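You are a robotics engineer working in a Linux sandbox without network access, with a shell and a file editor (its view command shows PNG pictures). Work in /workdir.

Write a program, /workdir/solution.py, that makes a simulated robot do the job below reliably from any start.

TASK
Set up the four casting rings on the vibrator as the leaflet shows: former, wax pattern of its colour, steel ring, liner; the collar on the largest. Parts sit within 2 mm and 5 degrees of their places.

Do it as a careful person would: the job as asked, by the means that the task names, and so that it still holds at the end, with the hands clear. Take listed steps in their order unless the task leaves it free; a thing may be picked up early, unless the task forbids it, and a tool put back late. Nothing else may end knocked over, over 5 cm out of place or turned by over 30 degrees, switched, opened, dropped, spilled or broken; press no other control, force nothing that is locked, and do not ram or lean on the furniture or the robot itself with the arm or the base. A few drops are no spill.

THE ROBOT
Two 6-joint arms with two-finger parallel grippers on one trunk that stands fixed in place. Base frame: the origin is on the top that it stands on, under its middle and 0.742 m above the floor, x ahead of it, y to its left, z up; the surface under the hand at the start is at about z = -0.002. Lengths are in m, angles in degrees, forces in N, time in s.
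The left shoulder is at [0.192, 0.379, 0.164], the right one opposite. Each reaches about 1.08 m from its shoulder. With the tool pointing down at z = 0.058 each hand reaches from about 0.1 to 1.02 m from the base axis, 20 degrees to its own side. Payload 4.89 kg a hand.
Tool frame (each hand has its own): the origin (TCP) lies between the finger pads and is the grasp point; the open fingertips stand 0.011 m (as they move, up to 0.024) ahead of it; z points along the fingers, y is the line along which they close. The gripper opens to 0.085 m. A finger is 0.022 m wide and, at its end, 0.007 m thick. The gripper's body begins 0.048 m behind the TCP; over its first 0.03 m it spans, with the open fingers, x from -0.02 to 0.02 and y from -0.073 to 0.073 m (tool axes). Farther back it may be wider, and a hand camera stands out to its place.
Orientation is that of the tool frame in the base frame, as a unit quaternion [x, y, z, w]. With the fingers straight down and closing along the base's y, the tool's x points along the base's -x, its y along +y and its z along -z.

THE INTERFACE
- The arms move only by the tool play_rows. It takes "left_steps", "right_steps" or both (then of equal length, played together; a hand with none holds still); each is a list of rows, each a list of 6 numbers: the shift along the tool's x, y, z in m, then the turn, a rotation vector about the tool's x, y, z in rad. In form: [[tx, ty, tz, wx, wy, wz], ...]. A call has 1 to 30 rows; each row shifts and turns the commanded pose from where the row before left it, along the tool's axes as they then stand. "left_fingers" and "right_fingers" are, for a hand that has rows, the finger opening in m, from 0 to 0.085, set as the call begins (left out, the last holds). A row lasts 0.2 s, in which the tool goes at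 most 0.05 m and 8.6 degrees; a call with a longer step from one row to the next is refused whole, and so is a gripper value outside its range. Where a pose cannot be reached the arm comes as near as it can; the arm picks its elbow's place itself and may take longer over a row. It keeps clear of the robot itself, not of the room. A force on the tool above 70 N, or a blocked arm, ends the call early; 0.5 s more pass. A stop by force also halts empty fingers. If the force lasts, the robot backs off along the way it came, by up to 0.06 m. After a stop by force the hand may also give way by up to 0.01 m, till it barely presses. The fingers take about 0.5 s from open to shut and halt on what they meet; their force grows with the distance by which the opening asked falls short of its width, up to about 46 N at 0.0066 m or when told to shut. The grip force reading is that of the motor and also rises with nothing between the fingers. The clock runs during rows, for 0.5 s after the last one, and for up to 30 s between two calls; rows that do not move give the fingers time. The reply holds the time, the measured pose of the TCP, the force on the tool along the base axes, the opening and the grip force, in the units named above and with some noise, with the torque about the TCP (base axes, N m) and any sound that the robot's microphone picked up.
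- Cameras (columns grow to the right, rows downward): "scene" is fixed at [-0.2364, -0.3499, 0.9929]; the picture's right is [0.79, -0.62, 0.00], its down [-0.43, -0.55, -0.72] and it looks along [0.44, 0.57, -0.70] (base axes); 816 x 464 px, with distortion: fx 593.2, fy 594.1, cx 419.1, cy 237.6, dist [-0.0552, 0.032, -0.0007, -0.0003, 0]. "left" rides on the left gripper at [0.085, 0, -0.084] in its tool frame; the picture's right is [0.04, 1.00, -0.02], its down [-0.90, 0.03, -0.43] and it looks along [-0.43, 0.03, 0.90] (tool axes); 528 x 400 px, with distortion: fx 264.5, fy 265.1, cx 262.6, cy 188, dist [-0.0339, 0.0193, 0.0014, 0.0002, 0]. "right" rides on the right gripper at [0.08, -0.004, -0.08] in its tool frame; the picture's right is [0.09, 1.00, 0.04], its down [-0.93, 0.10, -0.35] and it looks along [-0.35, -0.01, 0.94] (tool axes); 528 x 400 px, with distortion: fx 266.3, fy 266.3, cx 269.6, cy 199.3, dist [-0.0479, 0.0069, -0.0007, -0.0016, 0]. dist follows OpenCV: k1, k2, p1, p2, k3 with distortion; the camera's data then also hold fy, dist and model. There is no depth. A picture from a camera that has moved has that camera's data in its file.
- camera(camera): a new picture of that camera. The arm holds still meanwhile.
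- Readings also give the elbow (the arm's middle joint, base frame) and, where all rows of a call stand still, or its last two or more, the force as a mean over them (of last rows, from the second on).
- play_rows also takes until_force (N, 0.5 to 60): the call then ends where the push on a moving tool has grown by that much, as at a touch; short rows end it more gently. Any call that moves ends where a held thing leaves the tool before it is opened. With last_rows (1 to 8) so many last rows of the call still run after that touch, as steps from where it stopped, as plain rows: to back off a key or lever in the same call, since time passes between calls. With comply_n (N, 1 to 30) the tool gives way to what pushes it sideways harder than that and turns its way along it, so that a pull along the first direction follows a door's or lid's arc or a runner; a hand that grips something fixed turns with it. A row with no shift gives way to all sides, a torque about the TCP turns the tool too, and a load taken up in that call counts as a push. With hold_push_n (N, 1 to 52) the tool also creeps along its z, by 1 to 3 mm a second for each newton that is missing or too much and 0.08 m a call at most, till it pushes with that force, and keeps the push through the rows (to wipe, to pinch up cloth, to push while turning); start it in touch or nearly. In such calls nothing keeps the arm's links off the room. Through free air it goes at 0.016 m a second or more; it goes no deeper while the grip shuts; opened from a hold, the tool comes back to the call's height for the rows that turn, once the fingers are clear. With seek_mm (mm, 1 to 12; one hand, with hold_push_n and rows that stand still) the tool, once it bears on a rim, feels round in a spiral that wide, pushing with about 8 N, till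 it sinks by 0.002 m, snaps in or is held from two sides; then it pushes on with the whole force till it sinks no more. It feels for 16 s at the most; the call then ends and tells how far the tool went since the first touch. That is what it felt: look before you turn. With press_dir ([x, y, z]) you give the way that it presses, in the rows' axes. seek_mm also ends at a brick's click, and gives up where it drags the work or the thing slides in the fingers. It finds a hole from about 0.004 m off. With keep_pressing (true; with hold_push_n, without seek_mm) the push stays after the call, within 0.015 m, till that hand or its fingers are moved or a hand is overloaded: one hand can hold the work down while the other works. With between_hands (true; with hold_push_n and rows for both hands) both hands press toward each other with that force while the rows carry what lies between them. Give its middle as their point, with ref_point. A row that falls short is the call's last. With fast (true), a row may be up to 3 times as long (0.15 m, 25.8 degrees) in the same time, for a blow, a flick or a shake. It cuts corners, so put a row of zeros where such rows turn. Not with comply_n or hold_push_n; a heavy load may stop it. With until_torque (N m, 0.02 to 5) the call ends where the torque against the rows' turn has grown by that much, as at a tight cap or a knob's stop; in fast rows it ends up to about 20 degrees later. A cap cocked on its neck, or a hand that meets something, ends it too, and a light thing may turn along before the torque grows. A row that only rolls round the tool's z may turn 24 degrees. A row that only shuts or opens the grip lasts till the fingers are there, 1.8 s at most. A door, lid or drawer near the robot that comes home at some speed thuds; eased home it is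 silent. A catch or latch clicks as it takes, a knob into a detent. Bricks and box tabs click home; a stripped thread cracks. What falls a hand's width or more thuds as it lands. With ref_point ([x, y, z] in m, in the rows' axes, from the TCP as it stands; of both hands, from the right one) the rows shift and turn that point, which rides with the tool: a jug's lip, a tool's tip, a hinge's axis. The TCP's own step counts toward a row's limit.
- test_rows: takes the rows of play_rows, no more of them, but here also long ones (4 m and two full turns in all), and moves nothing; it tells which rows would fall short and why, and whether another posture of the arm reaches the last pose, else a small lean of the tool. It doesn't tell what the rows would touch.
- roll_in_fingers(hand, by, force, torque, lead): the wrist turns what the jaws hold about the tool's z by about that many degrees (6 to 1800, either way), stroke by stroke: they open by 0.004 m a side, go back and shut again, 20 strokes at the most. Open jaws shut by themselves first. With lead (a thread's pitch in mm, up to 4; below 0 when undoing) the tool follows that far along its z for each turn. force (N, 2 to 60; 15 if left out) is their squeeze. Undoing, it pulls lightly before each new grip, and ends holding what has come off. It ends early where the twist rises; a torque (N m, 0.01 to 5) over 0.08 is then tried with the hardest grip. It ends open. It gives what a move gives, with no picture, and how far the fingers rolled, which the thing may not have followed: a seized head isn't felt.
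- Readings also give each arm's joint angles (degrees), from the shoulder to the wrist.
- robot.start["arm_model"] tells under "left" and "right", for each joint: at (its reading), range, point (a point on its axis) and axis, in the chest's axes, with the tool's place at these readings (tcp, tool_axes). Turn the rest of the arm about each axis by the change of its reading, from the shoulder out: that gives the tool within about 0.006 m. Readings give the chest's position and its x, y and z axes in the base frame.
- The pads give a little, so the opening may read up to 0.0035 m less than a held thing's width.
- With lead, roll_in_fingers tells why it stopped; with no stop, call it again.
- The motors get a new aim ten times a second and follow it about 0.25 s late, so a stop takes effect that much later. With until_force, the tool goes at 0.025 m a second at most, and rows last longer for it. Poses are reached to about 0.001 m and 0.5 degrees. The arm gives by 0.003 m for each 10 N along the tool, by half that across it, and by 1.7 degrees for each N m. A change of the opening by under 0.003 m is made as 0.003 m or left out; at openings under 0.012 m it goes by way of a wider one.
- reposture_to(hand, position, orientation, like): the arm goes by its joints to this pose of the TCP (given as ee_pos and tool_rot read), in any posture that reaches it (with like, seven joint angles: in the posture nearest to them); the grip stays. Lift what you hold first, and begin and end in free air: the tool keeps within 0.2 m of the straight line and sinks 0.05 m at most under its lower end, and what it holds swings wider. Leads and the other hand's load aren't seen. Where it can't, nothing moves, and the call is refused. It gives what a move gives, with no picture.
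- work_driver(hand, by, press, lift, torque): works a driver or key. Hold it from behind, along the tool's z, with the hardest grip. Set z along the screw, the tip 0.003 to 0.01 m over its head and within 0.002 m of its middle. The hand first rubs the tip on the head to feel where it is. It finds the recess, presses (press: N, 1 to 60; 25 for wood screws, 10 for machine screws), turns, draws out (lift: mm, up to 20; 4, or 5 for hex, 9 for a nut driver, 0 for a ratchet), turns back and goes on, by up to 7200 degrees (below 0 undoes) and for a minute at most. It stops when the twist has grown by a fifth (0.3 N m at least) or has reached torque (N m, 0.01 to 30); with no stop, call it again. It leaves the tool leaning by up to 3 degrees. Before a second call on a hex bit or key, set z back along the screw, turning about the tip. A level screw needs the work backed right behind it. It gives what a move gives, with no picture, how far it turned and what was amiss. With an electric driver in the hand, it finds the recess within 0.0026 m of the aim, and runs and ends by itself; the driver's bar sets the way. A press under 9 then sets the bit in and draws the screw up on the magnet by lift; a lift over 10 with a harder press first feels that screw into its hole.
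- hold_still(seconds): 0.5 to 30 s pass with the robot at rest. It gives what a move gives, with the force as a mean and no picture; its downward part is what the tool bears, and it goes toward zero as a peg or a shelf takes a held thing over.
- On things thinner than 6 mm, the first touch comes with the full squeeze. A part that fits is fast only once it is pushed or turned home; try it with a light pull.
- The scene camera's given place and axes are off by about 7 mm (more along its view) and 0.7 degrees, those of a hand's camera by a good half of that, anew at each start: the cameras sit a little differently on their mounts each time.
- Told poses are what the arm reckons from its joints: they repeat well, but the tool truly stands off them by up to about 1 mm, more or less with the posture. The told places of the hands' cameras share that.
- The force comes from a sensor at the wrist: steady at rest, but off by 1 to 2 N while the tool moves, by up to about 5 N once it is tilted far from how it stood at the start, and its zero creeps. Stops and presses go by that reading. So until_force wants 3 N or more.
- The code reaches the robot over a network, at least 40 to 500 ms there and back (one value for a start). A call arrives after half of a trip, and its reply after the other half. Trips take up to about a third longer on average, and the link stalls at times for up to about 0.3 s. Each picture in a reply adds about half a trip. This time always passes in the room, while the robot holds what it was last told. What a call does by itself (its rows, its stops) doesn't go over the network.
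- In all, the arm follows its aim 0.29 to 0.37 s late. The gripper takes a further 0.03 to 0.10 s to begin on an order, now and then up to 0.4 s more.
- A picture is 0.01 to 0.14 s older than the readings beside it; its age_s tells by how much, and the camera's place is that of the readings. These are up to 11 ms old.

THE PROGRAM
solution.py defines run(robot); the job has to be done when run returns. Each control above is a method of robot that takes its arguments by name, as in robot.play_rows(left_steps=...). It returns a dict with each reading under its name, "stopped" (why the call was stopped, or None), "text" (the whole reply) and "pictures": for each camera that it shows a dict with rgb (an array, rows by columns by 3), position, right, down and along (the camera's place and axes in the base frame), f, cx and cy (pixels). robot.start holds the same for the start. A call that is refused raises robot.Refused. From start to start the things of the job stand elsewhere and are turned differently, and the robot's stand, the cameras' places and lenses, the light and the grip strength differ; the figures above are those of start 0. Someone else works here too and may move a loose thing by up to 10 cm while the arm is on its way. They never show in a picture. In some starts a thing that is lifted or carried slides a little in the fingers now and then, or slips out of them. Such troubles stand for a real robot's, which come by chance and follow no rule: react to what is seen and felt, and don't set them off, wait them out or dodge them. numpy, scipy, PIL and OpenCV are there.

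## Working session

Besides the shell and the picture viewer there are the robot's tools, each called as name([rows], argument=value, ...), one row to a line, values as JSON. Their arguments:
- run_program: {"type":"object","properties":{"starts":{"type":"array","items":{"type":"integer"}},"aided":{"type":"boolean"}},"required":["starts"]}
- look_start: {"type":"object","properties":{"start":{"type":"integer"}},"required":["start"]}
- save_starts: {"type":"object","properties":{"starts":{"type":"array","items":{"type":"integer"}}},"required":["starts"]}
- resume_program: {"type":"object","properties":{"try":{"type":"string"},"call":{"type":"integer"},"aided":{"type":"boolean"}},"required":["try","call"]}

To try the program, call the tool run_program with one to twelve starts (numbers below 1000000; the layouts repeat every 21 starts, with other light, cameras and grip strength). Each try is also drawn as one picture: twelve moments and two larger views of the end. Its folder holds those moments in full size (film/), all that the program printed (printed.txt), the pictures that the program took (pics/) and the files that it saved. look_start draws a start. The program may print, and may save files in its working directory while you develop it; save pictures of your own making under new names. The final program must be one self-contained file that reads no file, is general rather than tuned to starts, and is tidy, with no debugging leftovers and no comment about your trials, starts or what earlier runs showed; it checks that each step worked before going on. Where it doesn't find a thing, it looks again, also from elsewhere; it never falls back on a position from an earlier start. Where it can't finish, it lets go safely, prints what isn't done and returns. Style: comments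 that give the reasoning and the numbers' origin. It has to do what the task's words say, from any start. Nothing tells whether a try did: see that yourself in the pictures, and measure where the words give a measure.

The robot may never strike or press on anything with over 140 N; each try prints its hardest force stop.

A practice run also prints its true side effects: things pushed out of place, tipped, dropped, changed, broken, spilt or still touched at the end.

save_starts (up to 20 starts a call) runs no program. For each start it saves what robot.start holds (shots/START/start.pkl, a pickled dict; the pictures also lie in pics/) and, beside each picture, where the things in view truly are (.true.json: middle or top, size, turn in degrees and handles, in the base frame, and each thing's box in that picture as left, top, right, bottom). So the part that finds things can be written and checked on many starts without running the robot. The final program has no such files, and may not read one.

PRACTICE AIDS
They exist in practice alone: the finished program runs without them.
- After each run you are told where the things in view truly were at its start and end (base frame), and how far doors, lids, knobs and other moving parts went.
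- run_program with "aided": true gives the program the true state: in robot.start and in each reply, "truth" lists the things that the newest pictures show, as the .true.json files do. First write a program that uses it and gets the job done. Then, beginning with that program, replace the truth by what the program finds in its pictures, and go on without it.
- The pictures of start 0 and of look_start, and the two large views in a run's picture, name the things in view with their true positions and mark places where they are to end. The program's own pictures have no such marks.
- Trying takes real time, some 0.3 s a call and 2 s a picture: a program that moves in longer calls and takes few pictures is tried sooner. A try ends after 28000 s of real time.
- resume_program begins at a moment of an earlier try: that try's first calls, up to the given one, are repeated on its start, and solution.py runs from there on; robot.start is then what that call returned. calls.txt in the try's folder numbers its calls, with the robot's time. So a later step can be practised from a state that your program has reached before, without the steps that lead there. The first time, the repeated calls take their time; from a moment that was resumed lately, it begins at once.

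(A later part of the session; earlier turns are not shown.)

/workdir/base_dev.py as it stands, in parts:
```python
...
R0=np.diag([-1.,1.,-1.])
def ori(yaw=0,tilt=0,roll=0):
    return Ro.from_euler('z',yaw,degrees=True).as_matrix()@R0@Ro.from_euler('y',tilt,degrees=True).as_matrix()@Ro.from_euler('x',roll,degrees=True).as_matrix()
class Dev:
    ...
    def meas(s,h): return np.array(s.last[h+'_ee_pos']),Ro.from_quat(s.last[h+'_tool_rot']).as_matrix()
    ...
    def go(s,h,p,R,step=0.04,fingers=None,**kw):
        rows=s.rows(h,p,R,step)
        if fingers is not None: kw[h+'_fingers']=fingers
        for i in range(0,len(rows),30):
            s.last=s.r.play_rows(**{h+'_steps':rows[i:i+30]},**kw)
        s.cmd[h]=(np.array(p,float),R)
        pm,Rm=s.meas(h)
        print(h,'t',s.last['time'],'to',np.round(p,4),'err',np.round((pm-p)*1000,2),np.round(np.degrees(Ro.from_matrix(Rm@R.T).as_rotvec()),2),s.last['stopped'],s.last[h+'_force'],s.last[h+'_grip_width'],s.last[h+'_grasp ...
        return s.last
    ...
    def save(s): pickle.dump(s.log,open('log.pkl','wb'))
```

View /workdir/tmp/a.png

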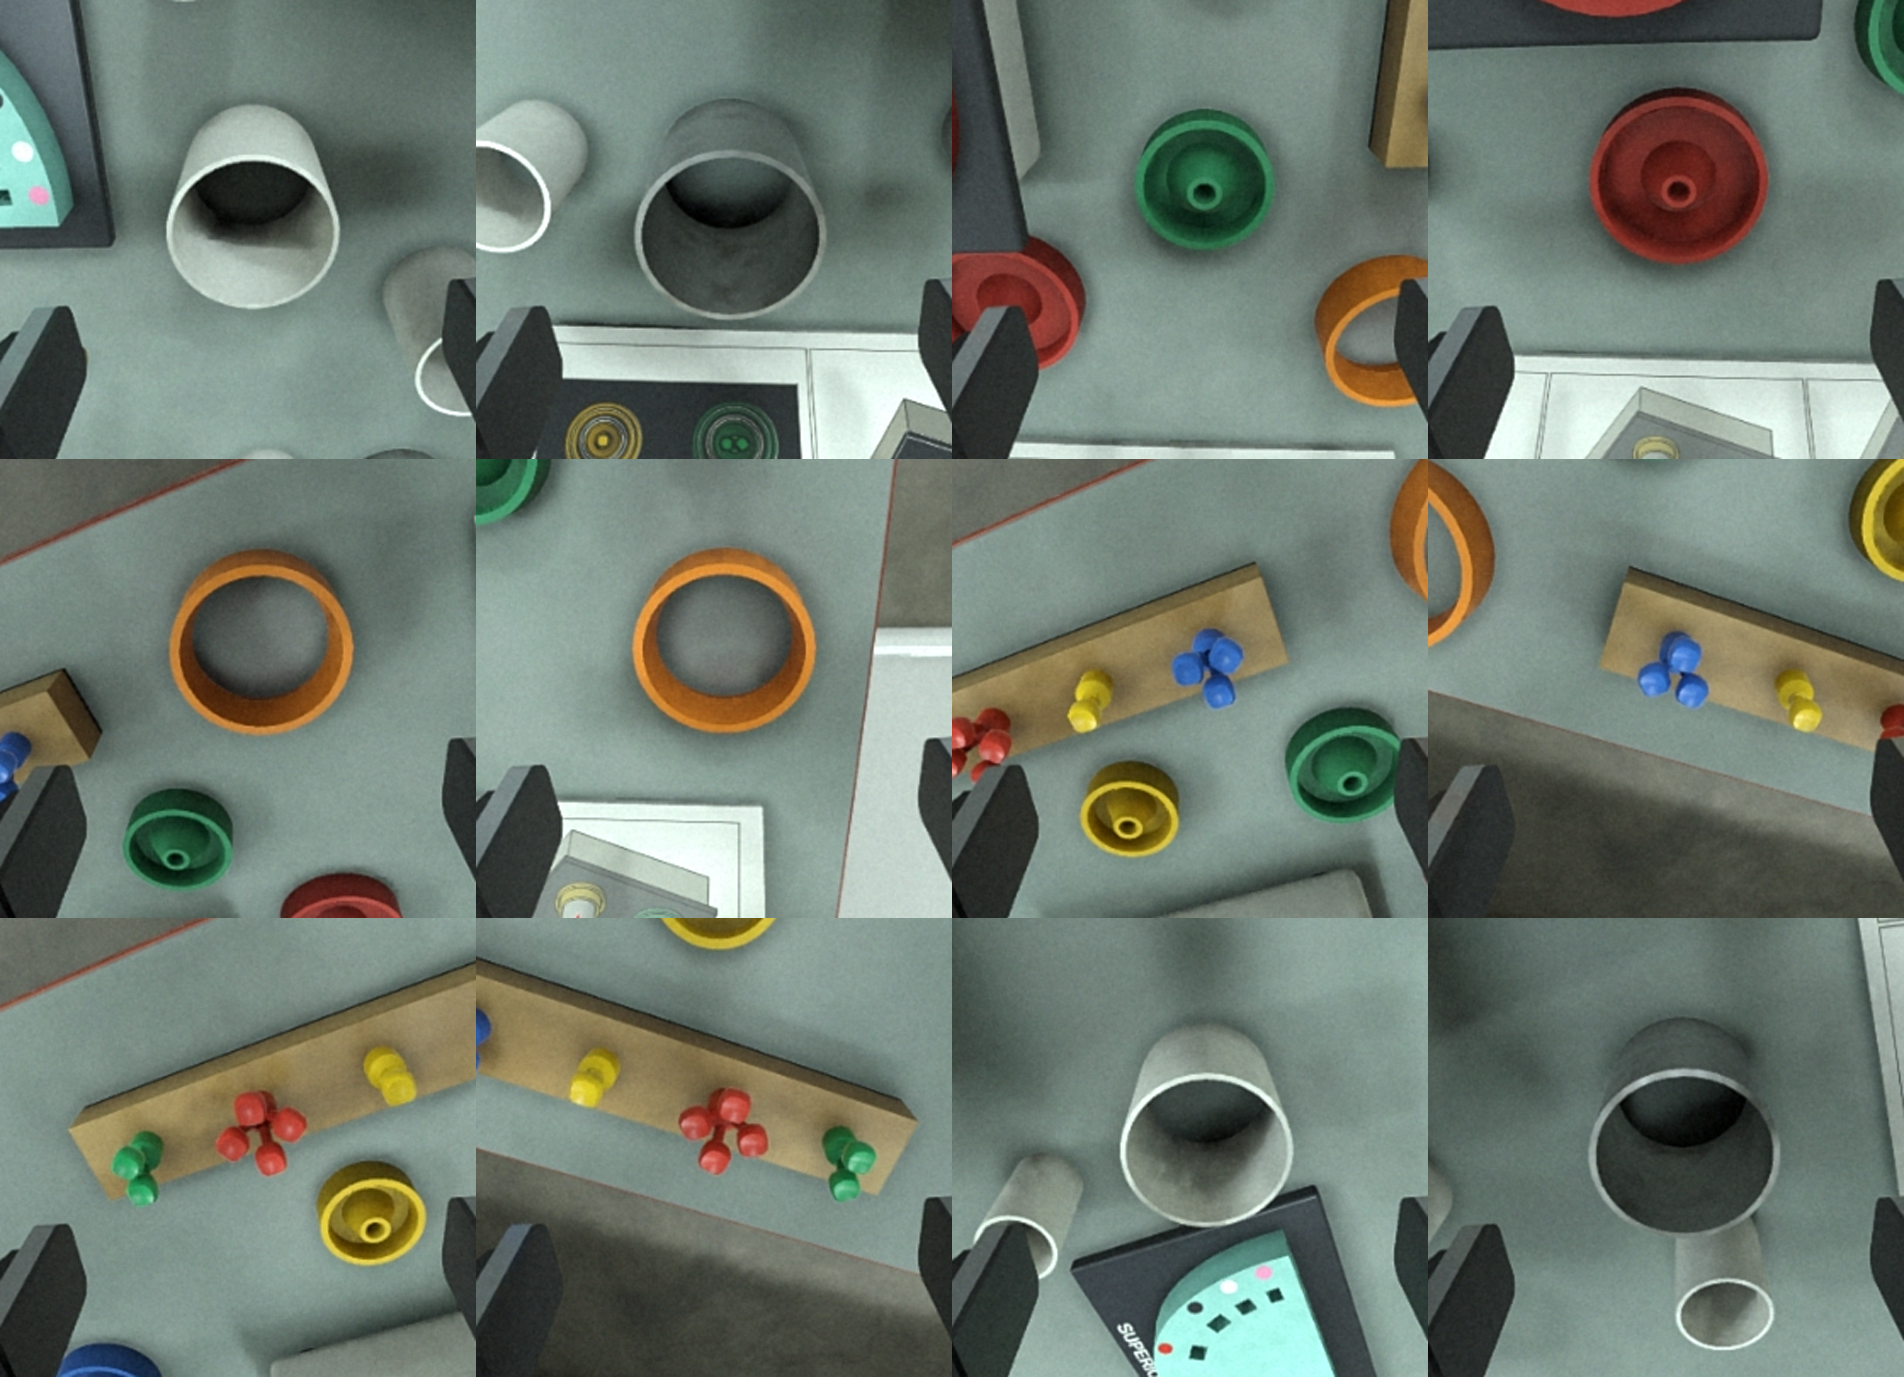

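```bash
cd /workdir; mkdir -p src; cat > vis0.py <<'E'
import numpy as np, cv2, pickle
from scipy.spatial.transform import Rotation as Ro
from scipy.special import erf
from scipy.optimize import least_squares
UP=np.array([0,0,1.])
class View:
    def __init__(s,c):
        s.rgb=c['rgb'].astype(np.float32); s.p0=np.array(c['position'],float)
        s.R0=Ro.from_matrix(np.array([c['right'],c['down'],c['along']]).T).as_matrix()
        s.f=np.array([c['f'],c['fy']]); s.c=np.array([c['cx'],c['cy']]); s.d=np.array(c['dist'],float); s.fix(np.zeros(6))
    def fix(s,x):
        s.p=s.p0+s.R0@x[:3]; s.R=s.R0@Ro.from_rotvec(x[3:6]).as_matrix()
    def project(s,P):
        X=(np.asarray(P)-s.p)@s.R; z=np.maximum(X[...,2],1e-3); x=X[...,0]/z; y=X[...,1]/z
        r2=np.minimum(x*x+y*y,2.0); k1,k2,p1,p2,k3=s.d; k=1+r2*(k1+r2*(k2+r2*k3))
        return np.stack([x*k+2*p1*x*y+p2*(r2+2*x*x),y*k+p1*(r2+2*y*y)+2*p2*x*y],-1)*s.f+s.c
    def local(s,uv):
        K=np.array([[s.f[0],0,s.c[0]],[0,s.f[1],s.c[1]],[0,0,1]])
        n=cv2.undistortPointsIter(np.asarray(uv,float).reshape(-1,1,2),K,s.d,None,None,(3,20,1e-9))[:,0]
        return np.c_[n,np.ones(len(n))]
    def sample(s,uv,im=None):
        im=s.rgb if im is None else im
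        sh=uv.shape[:-1]; m=uv.reshape(-1,sh[-1],2).astype(np.float32)
        return cv2.remap(im,m,None,cv2.INTER_CUBIC,borderMode=cv2.BORDER_REPLICATE).reshape(sh+im.shape[2:])
    def ok(s,uv):
        return (uv[...,0]>6)&(uv[...,0]<521)&(uv[...,1]>6)&(uv[...,1]<393)&~((uv[...,1]>225)&(np.abs(uv[...,0]-255)>70))
def circ(c,r,n):
    a=np.arange(n)*2*np.pi/n
    return c+r*np.stack([np.cos(a),np.sin(a),0*a],-1)
def band(v,c,ri,ro,sig=0.9,n=48,sub=3,pad=2.5):
    a=v.project(circ(c,ri,n*sub)); b=v.project(circ(c,ro,n*sub)); m=(a+b)/2
    t=np.roll(m,-1,0)-np.roll(m,1,0); nr=np.stack([t[:,1],-t[:,0]],-1); nr/=np.linalg.norm(nr,axis=1)[:,None]+1e-9
    h=((b-a)*nr).sum(1)/2; nr*=np.sign(h)[:,None]; h=np.abs(h)
    L=min(h.max(),12)+pad+1; x=np.arange(-np.ceil(L*2),np.ceil(L*2)+1)/2
    I=v.sample(m[:,None]+nr[:,None]*x[None,:,None]).reshape(n,sub,len(x),3).mean(1)
    m=m[sub//2::sub]; nr=nr[sub//2::sub]; h=h[sub//2::sub,None]
    w=np.clip(h+pad+.5-np.abs(x),0,1)[...,None]
    u=np.stack([x+h,x-h],-1)/sig
    B=np.concatenate([np.ones_like(u[...,:1]),.5*erf(u/2**.5)],-1)*w
    G=np.exp(-u*u/2)/(sig*2.5066)*w
    Bi=np.linalg.solve(B.transpose(0,2,1)@B+1e-6*np.eye(3),B.transpose(0,2,1))
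    co=Bi@(I*w); res=I*w-B@co
    J=-G@co[:,1:]; J-=B@(Bi@J)
    info=(J*J).sum((1,2))+1e-6; d=(J*res).sum((1,2))/info
    var=((res*res).sum((1,2))-info*d*d)/(w*w).sum((1,2))/3
    sd=np.sqrt((var+2)*6/info+0.08**2)
    good=v.ok(m)&(sd<0.8)
    return (m+nr*np.clip(d,-1.2,1.2)[:,None])[good],sd[good],var[good]
def ridge(v,c,r,span=0.006,step=0.0005,sc=1.3):
    g=cv2.GaussianBlur(np.log(v.rgb.max(2)+10),(0,0),sc)
    H=np.stack([cv2.Sobel(g,-1,2,0,ksize=3),cv2.Sobel(g,-1,1,1,ksize=3),cv2.Sobel(g,-1,0,2,ksize=3)],-1)/4
    H/=np.sqrt(H[...,0]**2+2*H[...,1]**2+H[...,2]**2+0.01**2)[...,None]
    o=np.arange(-span,span+1e-9,step); O=np.stack(np.meshgrid(o,o,[0]),-1).reshape(-1,3)
    m=v.project(circ(c,r,64)[None]+O[:,None]); t=np.roll(m,-1,1)-np.roll(m,1,1); t/=np.linalg.norm(t,axis=-1)[...,None]+1e-9
    h=v.sample(m,H); S=(-(h[...,0]*t[...,1]**2-2*h[...,1]*t[...,0]*t[...,1]+h[...,2]*t[...,0]**2)*v.ok(m)).mean(1)
    return c+O[S.argmax()],S.max()
def resid(v,loc,c,r):
    d=loc@v.R.T; k=(c[2]-v.p[2])/d[:,2]; Q=v.p+d*k[:,None]-c; rad=np.linalg.norm(Q,axis=1); e=Q/rad[:,None]
    g=(e-UP*((e*d).sum(1)/d[:,2])[:,None])*k[:,None]
    return (rad-r)/np.linalg.norm((g@v.R)[:,:2],axis=1)*v.f[0]
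def track(v,c,ri,ro,sig=0.9,it=5,n=48):
    c=np.array(c,float); r=(ri+ro)/2
    for i in range(it):
        uv,sd,var=band(v,c,ri,ro,sig,n=n)
        if len(uv)<n*0.7: return None
        loc=v.local(uv); c0=c.copy()
        c=c0+least_squares(lambda x:np.r_[resid(v,loc,c0+x/1000,r)/sd,x[2]/3],np.zeros(3),loss='soft_l1').x/1000
    return c,loc,sd,np.median(var),np.sqrt(np.mean(resid(v,loc,c,r)**2))
E
cat > meas1.py <<'E'
from vis0 import *
import sys
np.set_printoptions(precision=2,suppress=True,linewidth=200)
for s in (8,7,13):
    L=pickle.load(open(f'runs/005_start{s}/log.pkl','rb')); T,_=pickle.load(open(f'runs/005_start{s}/tests.pkl','rb'))
    V=[View(o['pictures'][h]) for tag,h,o,last in L]
    C={}
    for n,t in T.items():
        if 'wax' in n or not any(k in n for k in('former','ring','collar')): continue
        z0,z1=t['foot_top_z']; ro=t['size'][0]/2
        w={'former':.003,'ring':.0018,'liner':.0015,'collar':.003}[n.split()[-1]]
        C[n]=[np.r_[t['centre'][:2],z0+(z1-z0)*(.7 if 'former' in n else 1)],ro-w/2,w]
        if 'former' in n: C[n+' cone']=[np.r_[t['centre'][:2],z1],.0034,.0018]
    x=np.zeros(7); sig=0.9
    for rnd in range(4):
        obs=[]; names=[n for n in C if rnd>0 or 'cone' not in n]
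        for i,v in enumerate(V):
            for j,n in enumerate(names):
                c,r,w=C[n]
                if v.ok(v.project(circ(c,r,16))).mean()<.9 or ('cone' in n and np.linalg.norm(c-v.p)>0.24): continue
                if rnd<2:
                    c,S=ridge(v,c,r,span=.008 if rnd==0 else .002)
                    if S<0.4: continue
                t=track(v,c,r-w/2,r+w/2,sig,it=3,n=16 if 'cone' in n else 48)
                if t and t[4]<0.4: obs.append((i,j,t[1],t[2],t[0]))
        def f(p):
            for v in V: v.fix(p[:6]/1000)
            return np.concatenate([resid(V[i],loc*[1+p[6]/1000,1+p[6]/1000,1],C[names[j]][0]+p[7+4*j:10+4*j]/1000,C[names[j]][1]+p[10+4*j]/1000)/np.hypot(sd,.2) for i,j,loc,sd,_ in obs]+[p/20])
        o=least_squares(f,np.r_[x,np.zeros(4*len(names))],loss='soft_l1',max_nfev=12); p=o.x; x=p[:7]; f(p)
        for j,n in enumerate(names): C[n][0]=C[n][0]+p[7+4*j:10+4*j]/1000; C[n][1]+=p[10+4*j]/1000
        if rnd in(1,2):
            near=[ob for ob in obs if np.linalg.norm(ob[4]-V[ob[0]].p)<0.22]
            def cost(obl,w,sg): return np.mean([np.log(band(V[i],c,C[names[j]][1]-(w or C[names[j]][2])/2,C[names[j]][1]+(w or C[names[j]][2])/2,sg)[2]).mean() for i,j,_,_,c in obl])
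            sig=min(np.arange(.4,1.6,.1),key=lambda sg:cost(near,None,sg))
            for j,n in enumerate(names):
                obl=[ob for ob in near if ob[1]==j]
                if obl: C[n][2]=min(np.arange(.001,.0042,.0001),key=lambda w:cost(obl,w,sig))
    print(s,'fix',x,'rms',np.sqrt(np.mean(o.fun**2)),'sig',sig,len(obs))
    zt=np.mean([t['centre'][2]-t['size'][2]/2 for n,t in T.items() if n in C])
    for j,n in enumerate(names):
        c,r,w=C[n]; t=T[n.replace(' cone','')]
        print(f'{n:26s} n={sum(ob[1]==j for ob in obs):2d} dxy',(c[:2]-t['centre'][:2])*1000,f'h {(c[2]-zt)*1000:.2f} rmid {r*1000:.2f} w {w*1000:.1f} OD {(2*r+w)*1000:.2f} ID {(2*r-w)*1000:.2f}',t['size'][::2])
    pickle.dump((x,C,zt,sig),open(f'tmp/ba{s}.pkl','wb'))
E
time python3 meas1.py
```

```text
Traceback (most recent call last):
  File "/workdir/meas1.py", line 11, in <module>
    w={'former':.003,'ring':.0018,'liner':.0015,'collar':.003}[n.split()[-1]]
      ~~~~~~~~~~~~~~~~~~~~~~~~~~~~~~~~~~~~~~~~~~~~~~~~~~~~~~~~^^^^^^^^^^^^^^^
KeyError: 'leaflet'

real	0m0.493s
user	0m0.481s
sys	0m0.131s
```

```bash
cd /workdir; python3 - <<'E'
import pickle
for s in (8,7,13):
    T,_=pickle.load(open(f'runs/005_start{s}/tests.pkl','rb'))
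    for n,t in T.items():
        if n.split()[-1] not in ('former','ring','liner','pattern','crown'): print(s,t)
E
sed -i "s/if 'wax' in n or not any(k in n for k in('former','ring','collar')): continue/if n.split()[-1] not in('former','ring','collar','liner'): continue/" meas1.py; time python3 meas1.py
```

```text
8 {'name': 'orange overflow collar', 'centre': [0.492, 0.517, 0.006], 'size': [0.061, 0.061, 0.023], 'yaw': 172.0, 'tilt': 0, 'foot_top_z': [-0.006, 0.017]}
8 {'name': 'casting ring leaflet', 'centre': [0.62, 0.251, 0.13], 'size': [0.429, 0.197, 0.271], 'yaw': -97.0, 'tilt': 0, 'foot_top_z': [-0.006, 0.265]}
8 {'name': 'plaster vibrator', 'centre': [0.338, 0.337, 0.027], 'size': [0.177, 0.168, 0.066], 'yaw': -97.0, 'tilt': 0, 'foot_top_z': [-0.006, 0.06]}
7 {'name': 'orange overflow collar', 'centre': [0.505, 0.557, 0.01], 'size': [0.057, 0.057, 0.022], 'yaw': 171.0, 'tilt': 0, 'foot_top_z': [-0.001, 0.021]}
7 {'name': 'plaster vibrator', 'centre': [0.35, 0.364, 0.031], 'size': [0.166, 0.158, 0.062], 'yaw': -94.0, 'tilt': 0, 'foot_top_z': [-0.001, 0.062]}
7 {'name': 'casting ring leaflet', 'centre': [0.656, 0.339, 0.137], 'size': [0.436, 0.2, 0.275], 'yaw': -96.0, 'tilt': 0, 'foot_top_z': [-0.001, 0.275]}
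7 {'name': 'sectioned model leaflet', 'centre': [0.63, -0.18, 0.137], 'size': [0.436, 0.2, 0.275], 'yaw': -94.0, 'tilt': 0, 'foot_top_z': [-0.001, 0.275]}
13 {'name': 'orange overflow collar', 'centre': [0.546, 0.533, 0.005], 'size': [0.054, 0.054, 0.02], 'yaw': 172.0, 'tilt': 0, 'foot_top_z': [-0.005, 0.015]}
8 fix [ 1.27 -0.39  1.45  4.34  0.51  3.12 -1.58] rms 0.8221977316275656 sig 0.9999999999999999 97
red rubber former          n=14 dxy [ 0.36 -0.5 ] h 15.55 rmid 29.25 w 3.0 OD 61.50 ID 55.50 [0.061, 0.02]
red rubber former cone     n= 6 dxy [ 0.2  -0.49] h 18.73 rmid 3.57 w 1.0 OD 8.14 ID 6.14 [0.061, 0.02]
large casting ring         n= 7 dxy [-0.4   0.16] h 56.77 rmid 25.29 w 2.0 OD 52.57 ID 48.57 [0.053, 0.057]
large ring liner           n= 7 dxy [-0.69  0.  ] h 53.70 rmid 23.27 w 1.7 OD 48.24 ID 44.84 [0.048, 0.054]
medium casting ring        n= 0 dxy [0. 0.] h 53.92 rmid 22.10 w 1.8 OD 46.00 ID 42.40 [0.046, 0.054]
medium ring liner          n= 2 dxy [-0.33 -0.29] h 50.44 rmid 19.88 w 1.5 OD 41.26 ID 38.26 [0.041, 0.051]
green rubber former        n=12 dxy [0.02 0.09] h 15.51 rmid 22.44 w 3.0 OD 47.88 ID 41.88 [0.048, 0.02]
green rubber former cone   n= 3 dxy [-0.11 -0.05] h 18.73 rmid 3.91 w 1.0 OD 8.81 ID 6.81 [0.048, 0.02]
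small casting ring         n= 0 dxy [0. 0.] h 50.92 rmid 18.60 w 1.8 OD 39.00 ID 35.40 [0.039, 0.051]
small ring liner           n= 5 dxy [-0.28  0.01] h 47.23 rmid 16.53 w 1.5 OD 34.56 ID 31.56 [0.035, 0.047]
yellow rubber former       n=12 dxy [ 0.06 -0.46] h 15.73 rmid 19.16 w 3.1 OD 41.41 ID 35.21 [0.041, 0.02]
yellow rubber former cone  n= 6 dxy [ 0.04 -0.03] h 19.28 rmid 3.88 w 1.0 OD 8.77 ID 6.77 [0.041, 0.02]
mini casting ring          n= 7 dxy [-0.16 -0.45] h 47.17 rmid 15.17 w 2.0 OD 32.35 ID 28.35 [0.032, 0.047]
mini ring liner            n= 1 dxy [-0.36  0.2 ] h 44.30 rmid 13.21 w 1.5 OD 27.92 ID 24.92 [0.028, 0.044]
orange overflow collar     n=12 dxy [-0.49  0.05] h 23.00 rmid 28.83 w 3.4 OD 61.07 ID 54.27 [0.061, 0.023]
blue rubber former         n= 3 dxy [ 0.58 -0.38] h 15.75 rmid 25.85 w 3.0 OD 54.71 ID 48.71 [0.055, 0.02]
blue rubber former cone    n= 0 dxy [ 0.69 -0.52] h 19.21 rmid 3.86 w 2.3 OD 10.02 ID 5.42 [0.055, 0.02]
7 fix [-1.81  8.05 -6.29 -2.25 -6.23  7.6   0.99] rms 0.9448125268537332 sig 0.6 108
red rubber former          n=12 dxy [-0.05  0.55] h 14.62 rmid 27.43 w 2.7 OD 57.56 ID 52.16 [0.058, 0.019]
red rubber former cone     n= 3 dxy [0.32 1.36] h 19.09 rmid 3.56 w 1.5 OD 8.63 ID 5.63 [0.058, 0.019]
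large casting ring         n= 8 dxy [0.03 0.7 ] h 53.34 rmid 23.75 w 1.8 OD 49.30 ID 45.70 [0.049, 0.053]
large ring liner           n= 5 dxy [-0.09 -0.29] h 50.43 rmid 21.81 w 1.5 OD 45.13 ID 42.13 [0.045, 0.05]
medium casting ring        n= 2 dxy [0.09 0.09] h 49.63 rmid 20.61 w 1.8 OD 43.01 ID 39.41 [0.043, 0.05]
medium ring liner          n= 6 dxy [0.76 0.41] h 47.00 rmid 18.70 w 1.5 OD 38.89 ID 35.89 [0.039, 0.047]
green rubber former        n=13 dxy [0.63 0.27] h 14.56 rmid 21.15 w 2.7 OD 45.00 ID 39.60 [0.045, 0.019]
green rubber former cone   n= 8 dxy [0.73 1.19] h 18.47 rmid 3.61 w 1.6 OD 8.81 ID 5.61 [0.045, 0.019]
small casting ring         n= 2 dxy [0.1  0.12] h 46.67 rmid 17.47 w 1.8 OD 36.74 ID 33.14 [0.037, 0.047]
small ring liner           n= 7 dxy [0.6  0.11] h 44.37 rmid 15.55 w 1.5 OD 32.60 ID 29.60 [0.033, 0.044]
yellow rubber former       n=10 dxy [0.18 0.6 ] h 14.59 rmid 17.98 w 2.7 OD 38.67 ID 33.27 [0.039, 0.019]
yellow rubber former cone  n= 6 dxy [-0.47  1.27] h 19.21 rmid 3.72 w 1.0 OD 8.44 ID 6.44 [0.039, 0.019]
mini casting ring          n=14 dxy [0.42 0.4 ] h 44.39 rmid 14.27 w 1.8 OD 30.35 ID 26.75 [0.03, 0.044]
mini ring liner            n= 2 dxy [ 0.86 -0.41] h 40.76 rmid 12.38 w 1.5 OD 26.27 ID 23.27 [0.026, 0.041]
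orange overflow collar     n=10 dxy [-0.05 -0.2 ] h 21.70 rmid 27.06 w 3.1 OD 57.23 ID 51.03 [0.057, 0.022]
blue rubber former         n= 0 dxy [0. 0.] h 12.68 rmid 24.00 w 3.0 OD 51.00 ID 45.00 [0.051, 0.019]
blue rubber former cone    n= 0 dxy [0. 0.] h 18.38 rmid 3.40 w 1.8 OD 8.60 ID 5.00 [0.051, 0.019]
13 fix [-3.    2.53 -0.72  2.87 -9.53  6.49 -0.83] rms 0.8074872818509463 sig 1.0999999999999999 90
red rubber former          n=11 dxy [ 1.01 -0.17] h 13.71 rmid 25.75 w 2.7 OD 54.20 ID 48.80 [0.054, 0.018]
red rubber former cone     n= 6 dxy [ 0.95 -0.14] h 17.66 rmid 4.24 w 1.9 OD 10.37 ID 6.57 [0.054, 0.018]
large casting ring         n= 4 dxy [ 0.24 -0.05] h 50.92 rmid 22.26 w 1.8 OD 46.31 ID 42.71 [0.046, 0.05]
large ring liner           n= 3 dxy [ 0.7  -0.01] h 46.71 rmid 20.53 w 1.5 OD 42.55 ID 39.55 [0.042, 0.047]
blue rubber former         n= 4 dxy [0.78 0.81] h 13.02 rmid 22.81 w 3.0 OD 48.63 ID 42.63 [0.048, 0.018]
blue rubber former cone    n= 0 dxy [0. 0.] h 17.96 rmid 3.40 w 1.8 OD 8.60 ID 5.00 [0.048, 0.018]
medium casting ring        n= 5 dxy [ 0.37 -0.1 ] h 47.05 rmid 19.31 w 1.8 OD 40.43 ID 36.83 [0.04, 0.047]
medium ring liner          n= 5 dxy [0.28 0.4 ] h 44.21 rmid 17.53 w 1.5 OD 36.57 ID 33.57 [0.036, 0.044]
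green rubber former        n= 9 dxy [0.51 0.37] h 13.77 rmid 19.84 w 2.7 OD 42.37 ID 36.97 [0.042, 0.018]
green rubber former cone   n= 7 dxy [0.45 0.38] h 17.65 rmid 4.26 w 2.0 OD 10.51 ID 6.51 [0.042, 0.018]
small casting ring         n= 4 dxy [ 0.12 -0.51] h 44.12 rmid 16.24 w 1.0 OD 33.47 ID 31.47 [0.034, 0.044]
small ring liner           n= 2 dxy [0.45 0.  ] h 41.89 rmid 14.60 w 1.5 OD 30.70 ID 27.70 [0.031, 0.042]
yellow rubber former       n=12 dxy [0.33 0.63] h 13.60 rmid 16.86 w 2.6 OD 36.31 ID 31.11 [0.036, 0.018]
yellow rubber former cone  n= 6 dxy [0.27 0.61] h 17.43 rmid 4.25 w 1.9 OD 10.41 ID 6.61 [0.036, 0.018]
mini casting ring          n= 5 dxy [0.34 0.35] h 41.56 rmid 13.40 w 1.8 OD 28.60 ID 25.00 [0.028, 0.042]
orange overflow collar     n= 7 dxy [-0.02  0.58] h 20.51 rmid 25.36 w 2.9 OD 53.62 ID 47.82 [0.054, 0.02]
mini ring liner            n= 0 dxy [0. 0.] h 38.96 rmid 11.75 w 1.5 OD 25.00 ID 22.00 [0.025, 0.039]/workdir/meas1.py:33: RuntimeWarning: Mean of empty slice.
  def cost(obl,w,sg): return np.mean([np.log(band(V[i],c,C[names[j]][1]-(w or C[names[j]][2])/2,C[names[j]][1]+(w or C[names[j]][2])/2,sg)[2]).mean() for i,j,_,_,c in obl])
numpy/_core/_methods.py:144: RuntimeWarning: invalid value encountered in scalar divide
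  ret = ret.dtype.type(ret / rcount)

real	0m38.792s
user	0m48.756s
sys	0m0.544s
```

```bash
cd /workdir
cat > kin0.py <<'E'
import numpy as np
UP=np.array([0,0,1.])
SIDE={'left':-1,'right':1}
def ik(h,p,R):
    s=SIDE[h]; b=np.array([.06,-.42*s,.164]); t=R[:,2]; w3=p-.2421*t; d=w3-b; r=np.hypot(d[0],d[1])
    if r<.135: return None
    ph=np.arctan2(d[1],d[0])-np.arcsin(s*.134/r); u=np.array([np.cos(ph),np.sin(ph),0]); n=np.cross(UP,u)
    a=np.cross(t,n); a/=np.linalg.norm(a); w2=w3-.1*a; w1=w2-s*.127*n
    x=(w1-b)@u; z=w1[2]-b[2]; c=(x*x+z*z-.425**2-.392**2)/(2*.425*.392)
    if abs(c)>1: return None
    q3=np.arccos(c); q2=np.arctan2(x,z)-np.arctan2(.392*np.sin(q3),.425+.392*c)
    e1=np.sin(q2)*u+np.cos(q2)*UP; e2=np.sin(q2+q3)*u+np.cos(q2+q3)*UP; m=s*n
    sh=b+.138*m; el=b+.007*m+.425*e1
    caps={'base':(b-.1*UP,b+.02*UP,.06),'shoulder':(sh-.1*m,sh+.02*m,.06),'upper':(sh,sh+.4*e1,.05),'elbow':(el+.02*m,el+.14*m,.055),
     'fore':(el+.01*e2,el+.39*e2,.038),'w1':(w1-.02*m,w1+.12*m,.04),'w2':(w2-.02*a,w2+.1*a,.04),'w3':(w3-.02*t,w3+.1*t,.04),
     'grip':(w3+.1*t,p-.085*t,.04),'cam':(p+R@[.085,0,-.09],p+R@[.085,0.001,-.09],.03),'kn':(p+R@[0,-.055,-.06],p+R@[0,.055,-.06],.02)}
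    return caps
def sd(A,B):
    t=np.linspace(0,1,60)[:,None]; P=A[0]+t*(A[1]-A[0]); d=B[1]-B[0]; k=np.clip((P-B[0])@d/(d@d),0,1)
    return np.linalg.norm(P-B[0]-k[:,None]*d,axis=1).min()-A[2]-B[2]
def selfgap(c):
    return sorted((round(sd(c[a],c[b])*1000,1).item(),a,b) for a in('base','shoulder','upper') for b in('w1','w2','w3','grip','cam','kn'))[:2]
E
python3 - <<'E'
from kin0 import *
import pickle,re
for s in (8,7,13):
    T,tests=pickle.load(open(f'runs/005_start{s}/tests.pkl','rb'))
    for h,pa,pb,R,text,last in tests:
        m=re.search(r'\(row (\d+): (.*?); short by ([\d.]+)',text)
        if not m: print('ok',selfgap(ik(h,pb,R))); continue
        k=int(m[1])-1
        print(m[2][:14],m[3],selfgap(ik(h,pa+(pb-pa)*(k-1)/29,R)),selfgap(ik(h,pa+(pb-pa)*k/29,R))[0][0])
E
cat base_dev.py > solution.py; cat >> solution.py <<'E'
def run(robot):
    import sys; sys.stdout=open('out.txt','w')
    d=Dev(robot)
    T={t['name']:t for t in robot.start['truth']}
    def pic(h,tag):
        d.last=robot.hold_still(seconds=0.5)
        o=d.pic(h,tag); print([t for t in o['truth'] if t['name']==tag]); return o
    def tip(w): return .011+np.sqrt(.0575**2-(w/2-.0057)**2)-.044
    def fing(w):
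        d.last=robot.play_rows(left_steps=[[0]*6]*2,left_fingers=w); print('fing',w,d.last['left_grip_width'],d.last['left_grasp_force'],d.last['left_force'],d.last['left_ee_pos'],d.last['stopped'])
    p=d.cmd['right'][0]; d.go('right',[p[0],p[1],0.36],ori()); d.go('right',[0.40,0.0,0.36],ori(90)); d.go('right',[0.42,0.17,0.26],ori(90,-90)@Ro.from_euler('z',90,degrees=True).as_matrix())
    c=d.pic('right','aim')['pictures']['right']; show=c['position']+0.125*c['along']-0.045*c['down']; print(show,c['position'],c['along'])
    p=d.cmd['left'][0]; d.go('left',[p[0],p[1],0.33],ori()); d.go('left',[0.42,0.62,0.33],ori())
    for n,yaw,w,depth in (('yellow wax pattern',-4,.011,.024),('green wax pattern',86,.011,.024),('blue wax pattern',-4,.02,.015),('red wax pattern',41,.021,.015),('orange overflow collar',-4,.057,.012),('large casting ring',0,.049,.02),('large ring liner',-40,.045,.012),('red rubber former',-20,.058,.012)):
        if 'large' in n: continue
        c=T[n]['centre']; z=T[n]['foot_top_z'][1]-depth+tip(w)
        d.go('left',[c[0],c[1],0.14],ori(yaw),fingers=w+.012)
        d.go('left',[c[0],c[1],z+.03],ori(yaw)); pic('left',n)
        d.go('left',[c[0],c[1],z],ori(yaw),step=.01); pic('left',n)
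        fing(w+.003); fing(w-.004); pic('left',n)
        d.go('left',[c[0],c[1],z+.03],ori(yaw),step=.005); pic('left',n)
        d.go('left',[c[0],c[1],show[2]+.04],ori(yaw))
        d.go('left',[show[0],show[1]+.15,show[2]+.04],ori(-130))
        d.go('left',[show[0],show[1],show[2]+.03],ori(-130)); pic('right',n)
        d.go('left',[show[0],show[1],show[2]+.08],ori(-130)); pic('right',n)
        d.go('left',[show[0],show[1]+.15,show[2]+.08],ori(-130))
        d.go('left',[c[0],c[1],show[2]],ori(0))
        d.go('left',[c[0],c[1],.2],ori(yaw))
        d.go('left',[c[0],c[1],z+.015],ori(yaw)); pic('left',n)
        o=d.go('left',[c[0],c[1],z-.003],ori(yaw),step=.001,until_force=5); print(o['text'][:600])
        d.last=robot.play_rows(left_steps=[[0]*6]*3); print('after zero rows',d.last['left_ee_pos'],d.last['left_force'])
        fing(w+.012); pic('left',n)
        d.cmd['left']=(d.meas('left')[0],ori(yaw))
        d.go('left',[c[0],c[1],.14],ori(yaw))
    d.save(); sys.stdout.flush()
E
```

```text
the arm would  0.008 [(26.6, 'shoulder', 'kn'), (40.9, 'upper', 'kn')] 19.3
the arm would  0.007 [(27.0, 'shoulder', 'cam'), (34.0, 'upper', 'w2')] 18.4
the arm would  0.006 [(23.6, 'shoulder', 'kn'), (35.8, 'base', 'w1')] 17.2
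the arm would  0.005 [(29.7, 'shoulder', 'kn'), (37.4, 'base', 'w1')] 22.9
the arm would  0.008 [(37.3, 'shoulder', 'kn'), (39.1, 'base', 'w1')] 30.8
the arm would  0.008 [(6.8, 'shoulder', 'cam'), (21.9, 'upper', 'cam')] -0.1
the arm would  0.008 [(0.6, 'shoulder', 'cam'), (14.0, 'upper', 'cam')] -5.6
the arm would  0.003 [(36.1, 'upper', 'w2'), (40.9, 'base', 'w1')] 32.3
the arm would  0.003 [(13.2, 'shoulder', 'cam'), (25.5, 'upper', 'cam')] 5.6
the arm would  0.005 [(29.5, 'upper', 'w2'), (34.1, 'shoulder', 'w2')] 24.3
joint 6 at its 0.007 [(75.4, 'upper', 'w2'), (77.2, 'base', 'w1')] 70.9
the arm would  0.008 [(31.2, 'upper', 'w2'), (35.9, 'base', 'w1')] 27.8
the arm would  0.004 [(8.0, 'shoulder', 'cam'), (26.3, 'upper', 'cam')] -1.3
the arm would  0.003 [(6.1, 'shoulder', 'cam'), (23.3, 'upper', 'cam')] 0.1
ok [(10.0, 'shoulder', 'cam'), (23.0, 'base', 'cam')]
the arm would  0.006 [(20.8, 'shoulder', 'kn'), (39.4, 'shoulder', 'grip')] 13.6
the arm would  0.005 [(30.7, 'upper', 'w2'), (35.3, 'shoulder', 'w2')] 25.6
the arm would  0.007 [(32.3, 'upper', 'w2'), (38.9, 'shoulder', 'w2')] 27.7
the arm would  0.006 [(18.0, 'shoulder', 'kn'), (41.5, 'upper', 'kn')] 10.9
the arm would  0.004 [(51.4, 'shoulder', 'kn'), (68.3, 'base', 'kn')] 44.8
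ok [(22.7, 'shoulder', 'cam'), (38.8, 'base', 'cam')]
the arm would  0.004 [(29.4, 'shoulder', 'kn'), (42.4, 'upper', 'kn')] 20.8
ok [(10.3, 'shoulder', 'cam'), (18.7, 'base', 'cam')]
the arm would  0.004 [(35.2, 'shoulder', 'kn'), (45.9, 'upper', 'kn')] 27.7
the arm would  0.008 [(34.6, 'upper', 'w2'), (38.2, 'base', 'w1')] 31.0
the arm would  0.003 [(39.5, 'shoulder', 'kn'), (39.7, 'shoulder', 'cam')] 30.6
the arm would  0.005 [(34.1, 'upper', 'w2'), (40.6, 'base', 'w1')] 29.9
ok [(45.6, 'base', 'cam'), (47.0, 'shoulder', 'cam')]
the arm would  0.006 [(33.6, 'shoulder', 'kn'), (51.8, 'upper', 'kn')] 26.9
the arm would  0.005 [(28.1, 'shoulder', 'cam'), (43.2, 'upper', 'cam')] 21.2
ok [(45.0, 'base', 'cam'), (47.6, 'shoulder', 'cam')]
ok [(33.1, 'shoulder', 'cam'), (41.1, 'base', 'cam')]
the arm would  0.008 [(36.2, 'upper', 'w2'), (38.0, 'base', 'w1')] 33.5
the arm would  0.006 [(37.5, 'shoulder', 'kn'), (49.1, 'upper', 'kn')] 30.7
the arm would  0.008 [(13.5, 'shoulder', 'kn'), (39.6, 'upper', 'kn')] 6.5
ok [(10.4, 'shoulder', 'cam'), (35.7, 'upper', 'cam')]
```

run_program(starts=[7], aided=true)

```text
start 7: the program ran to its end; ended at 309 s after 210 calls; force stops 0; side effects: wj pattern mini broken; picture: runs/006_start7/film.png
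truly, at the start (base frame, m): red rubber former middle [0.482, 0.408, 0.009], turned -93.0 degrees; red wax pattern middle [0.333, 0.565, 0.027], turned -94.0 degrees; large casting ring middle [0.477, 0.219, 0.026], turned -104.0 degrees; large ring liner middle [0.306, 0.161, 0.025], turned -114.0 degrees; blue wax pattern middle [0.412, 0.559, 0.027], turned -94.0 degrees; medium casting ring middle [0.223, 0.35, 0.025], turned -87.0 degrees; medium ring liner middle [0.36, 0.227, 0.023], turned -77.0 degrees; green rubber former middle [0.437, 0.488, 0.009], turned -108.0 degrees; green wax pattern middle [0.294, 0.568, 0.027], turned -94.0 degrees; small casting ring middle [0.238, 0.251, 0.023], turned -98.0 degrees; small ring liner middle [0.463, 0.156, 0.022], turned -107.0 degrees; yellow rubber former middle [0.352, 0.503, 0.009], turned -112.0 degrees; yellow wax pattern middle [0.373, 0.563, 0.027], turned -94.0 degrees; mini casting ring middle [0.468, 0.307, 0.022], turned -88.0 degrees; mini ring liner middle [0.235, 0.151, 0.02], turned -78.0 degrees; orange overflow collar middle [0.505, 0.557, 0.01], turned 171.0 degrees
truly, at the end (base frame, m): red rubber former middle [0.482, 0.408, 0.009], turned -93.0 degrees; red wax pattern middle [0.333, 0.565, 0.027], turned -94.0 degrees; large casting ring middle [0.477, 0.219, 0.026], turned -104.0 degrees; large ring liner middle [0.306, 0.161, 0.025], turned -114.0 degrees; blue wax pattern middle [0.412, 0.559, 0.027], turned -94.0 degrees; medium casting ring middle [0.223, 0.35, 0.025], turned -87.0 degrees; medium ring liner middle [0.36, 0.227, 0.023], turned -77.0 degrees; green rubber former middle [0.437, 0.488, 0.009], turned -108.0 degrees; green wax pattern middle [0.37, 0.528,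 0.013], turned -167.0 degrees; small casting ring middle [0.238, 0.251, 0.023], turned -98.0 degrees; small ring liner middle [0.463, 0.156, 0.022], turned -107.0 degrees; yellow rubber former middle [0.352, 0.503, 0.009], turned -112.0 degrees; yellow wax pattern middle [0.373, 0.564, 0.027], turned -94.0 degrees; mini casting ring middle [0.468, 0.307, 0.022], turned -88.0 degrees; mini ring liner middle [0.235, 0.151, 0.02], turned -78.0 degrees; orange overflow collar middle [0.505, 0.557, 0.01], turned 171.0 degrees
```

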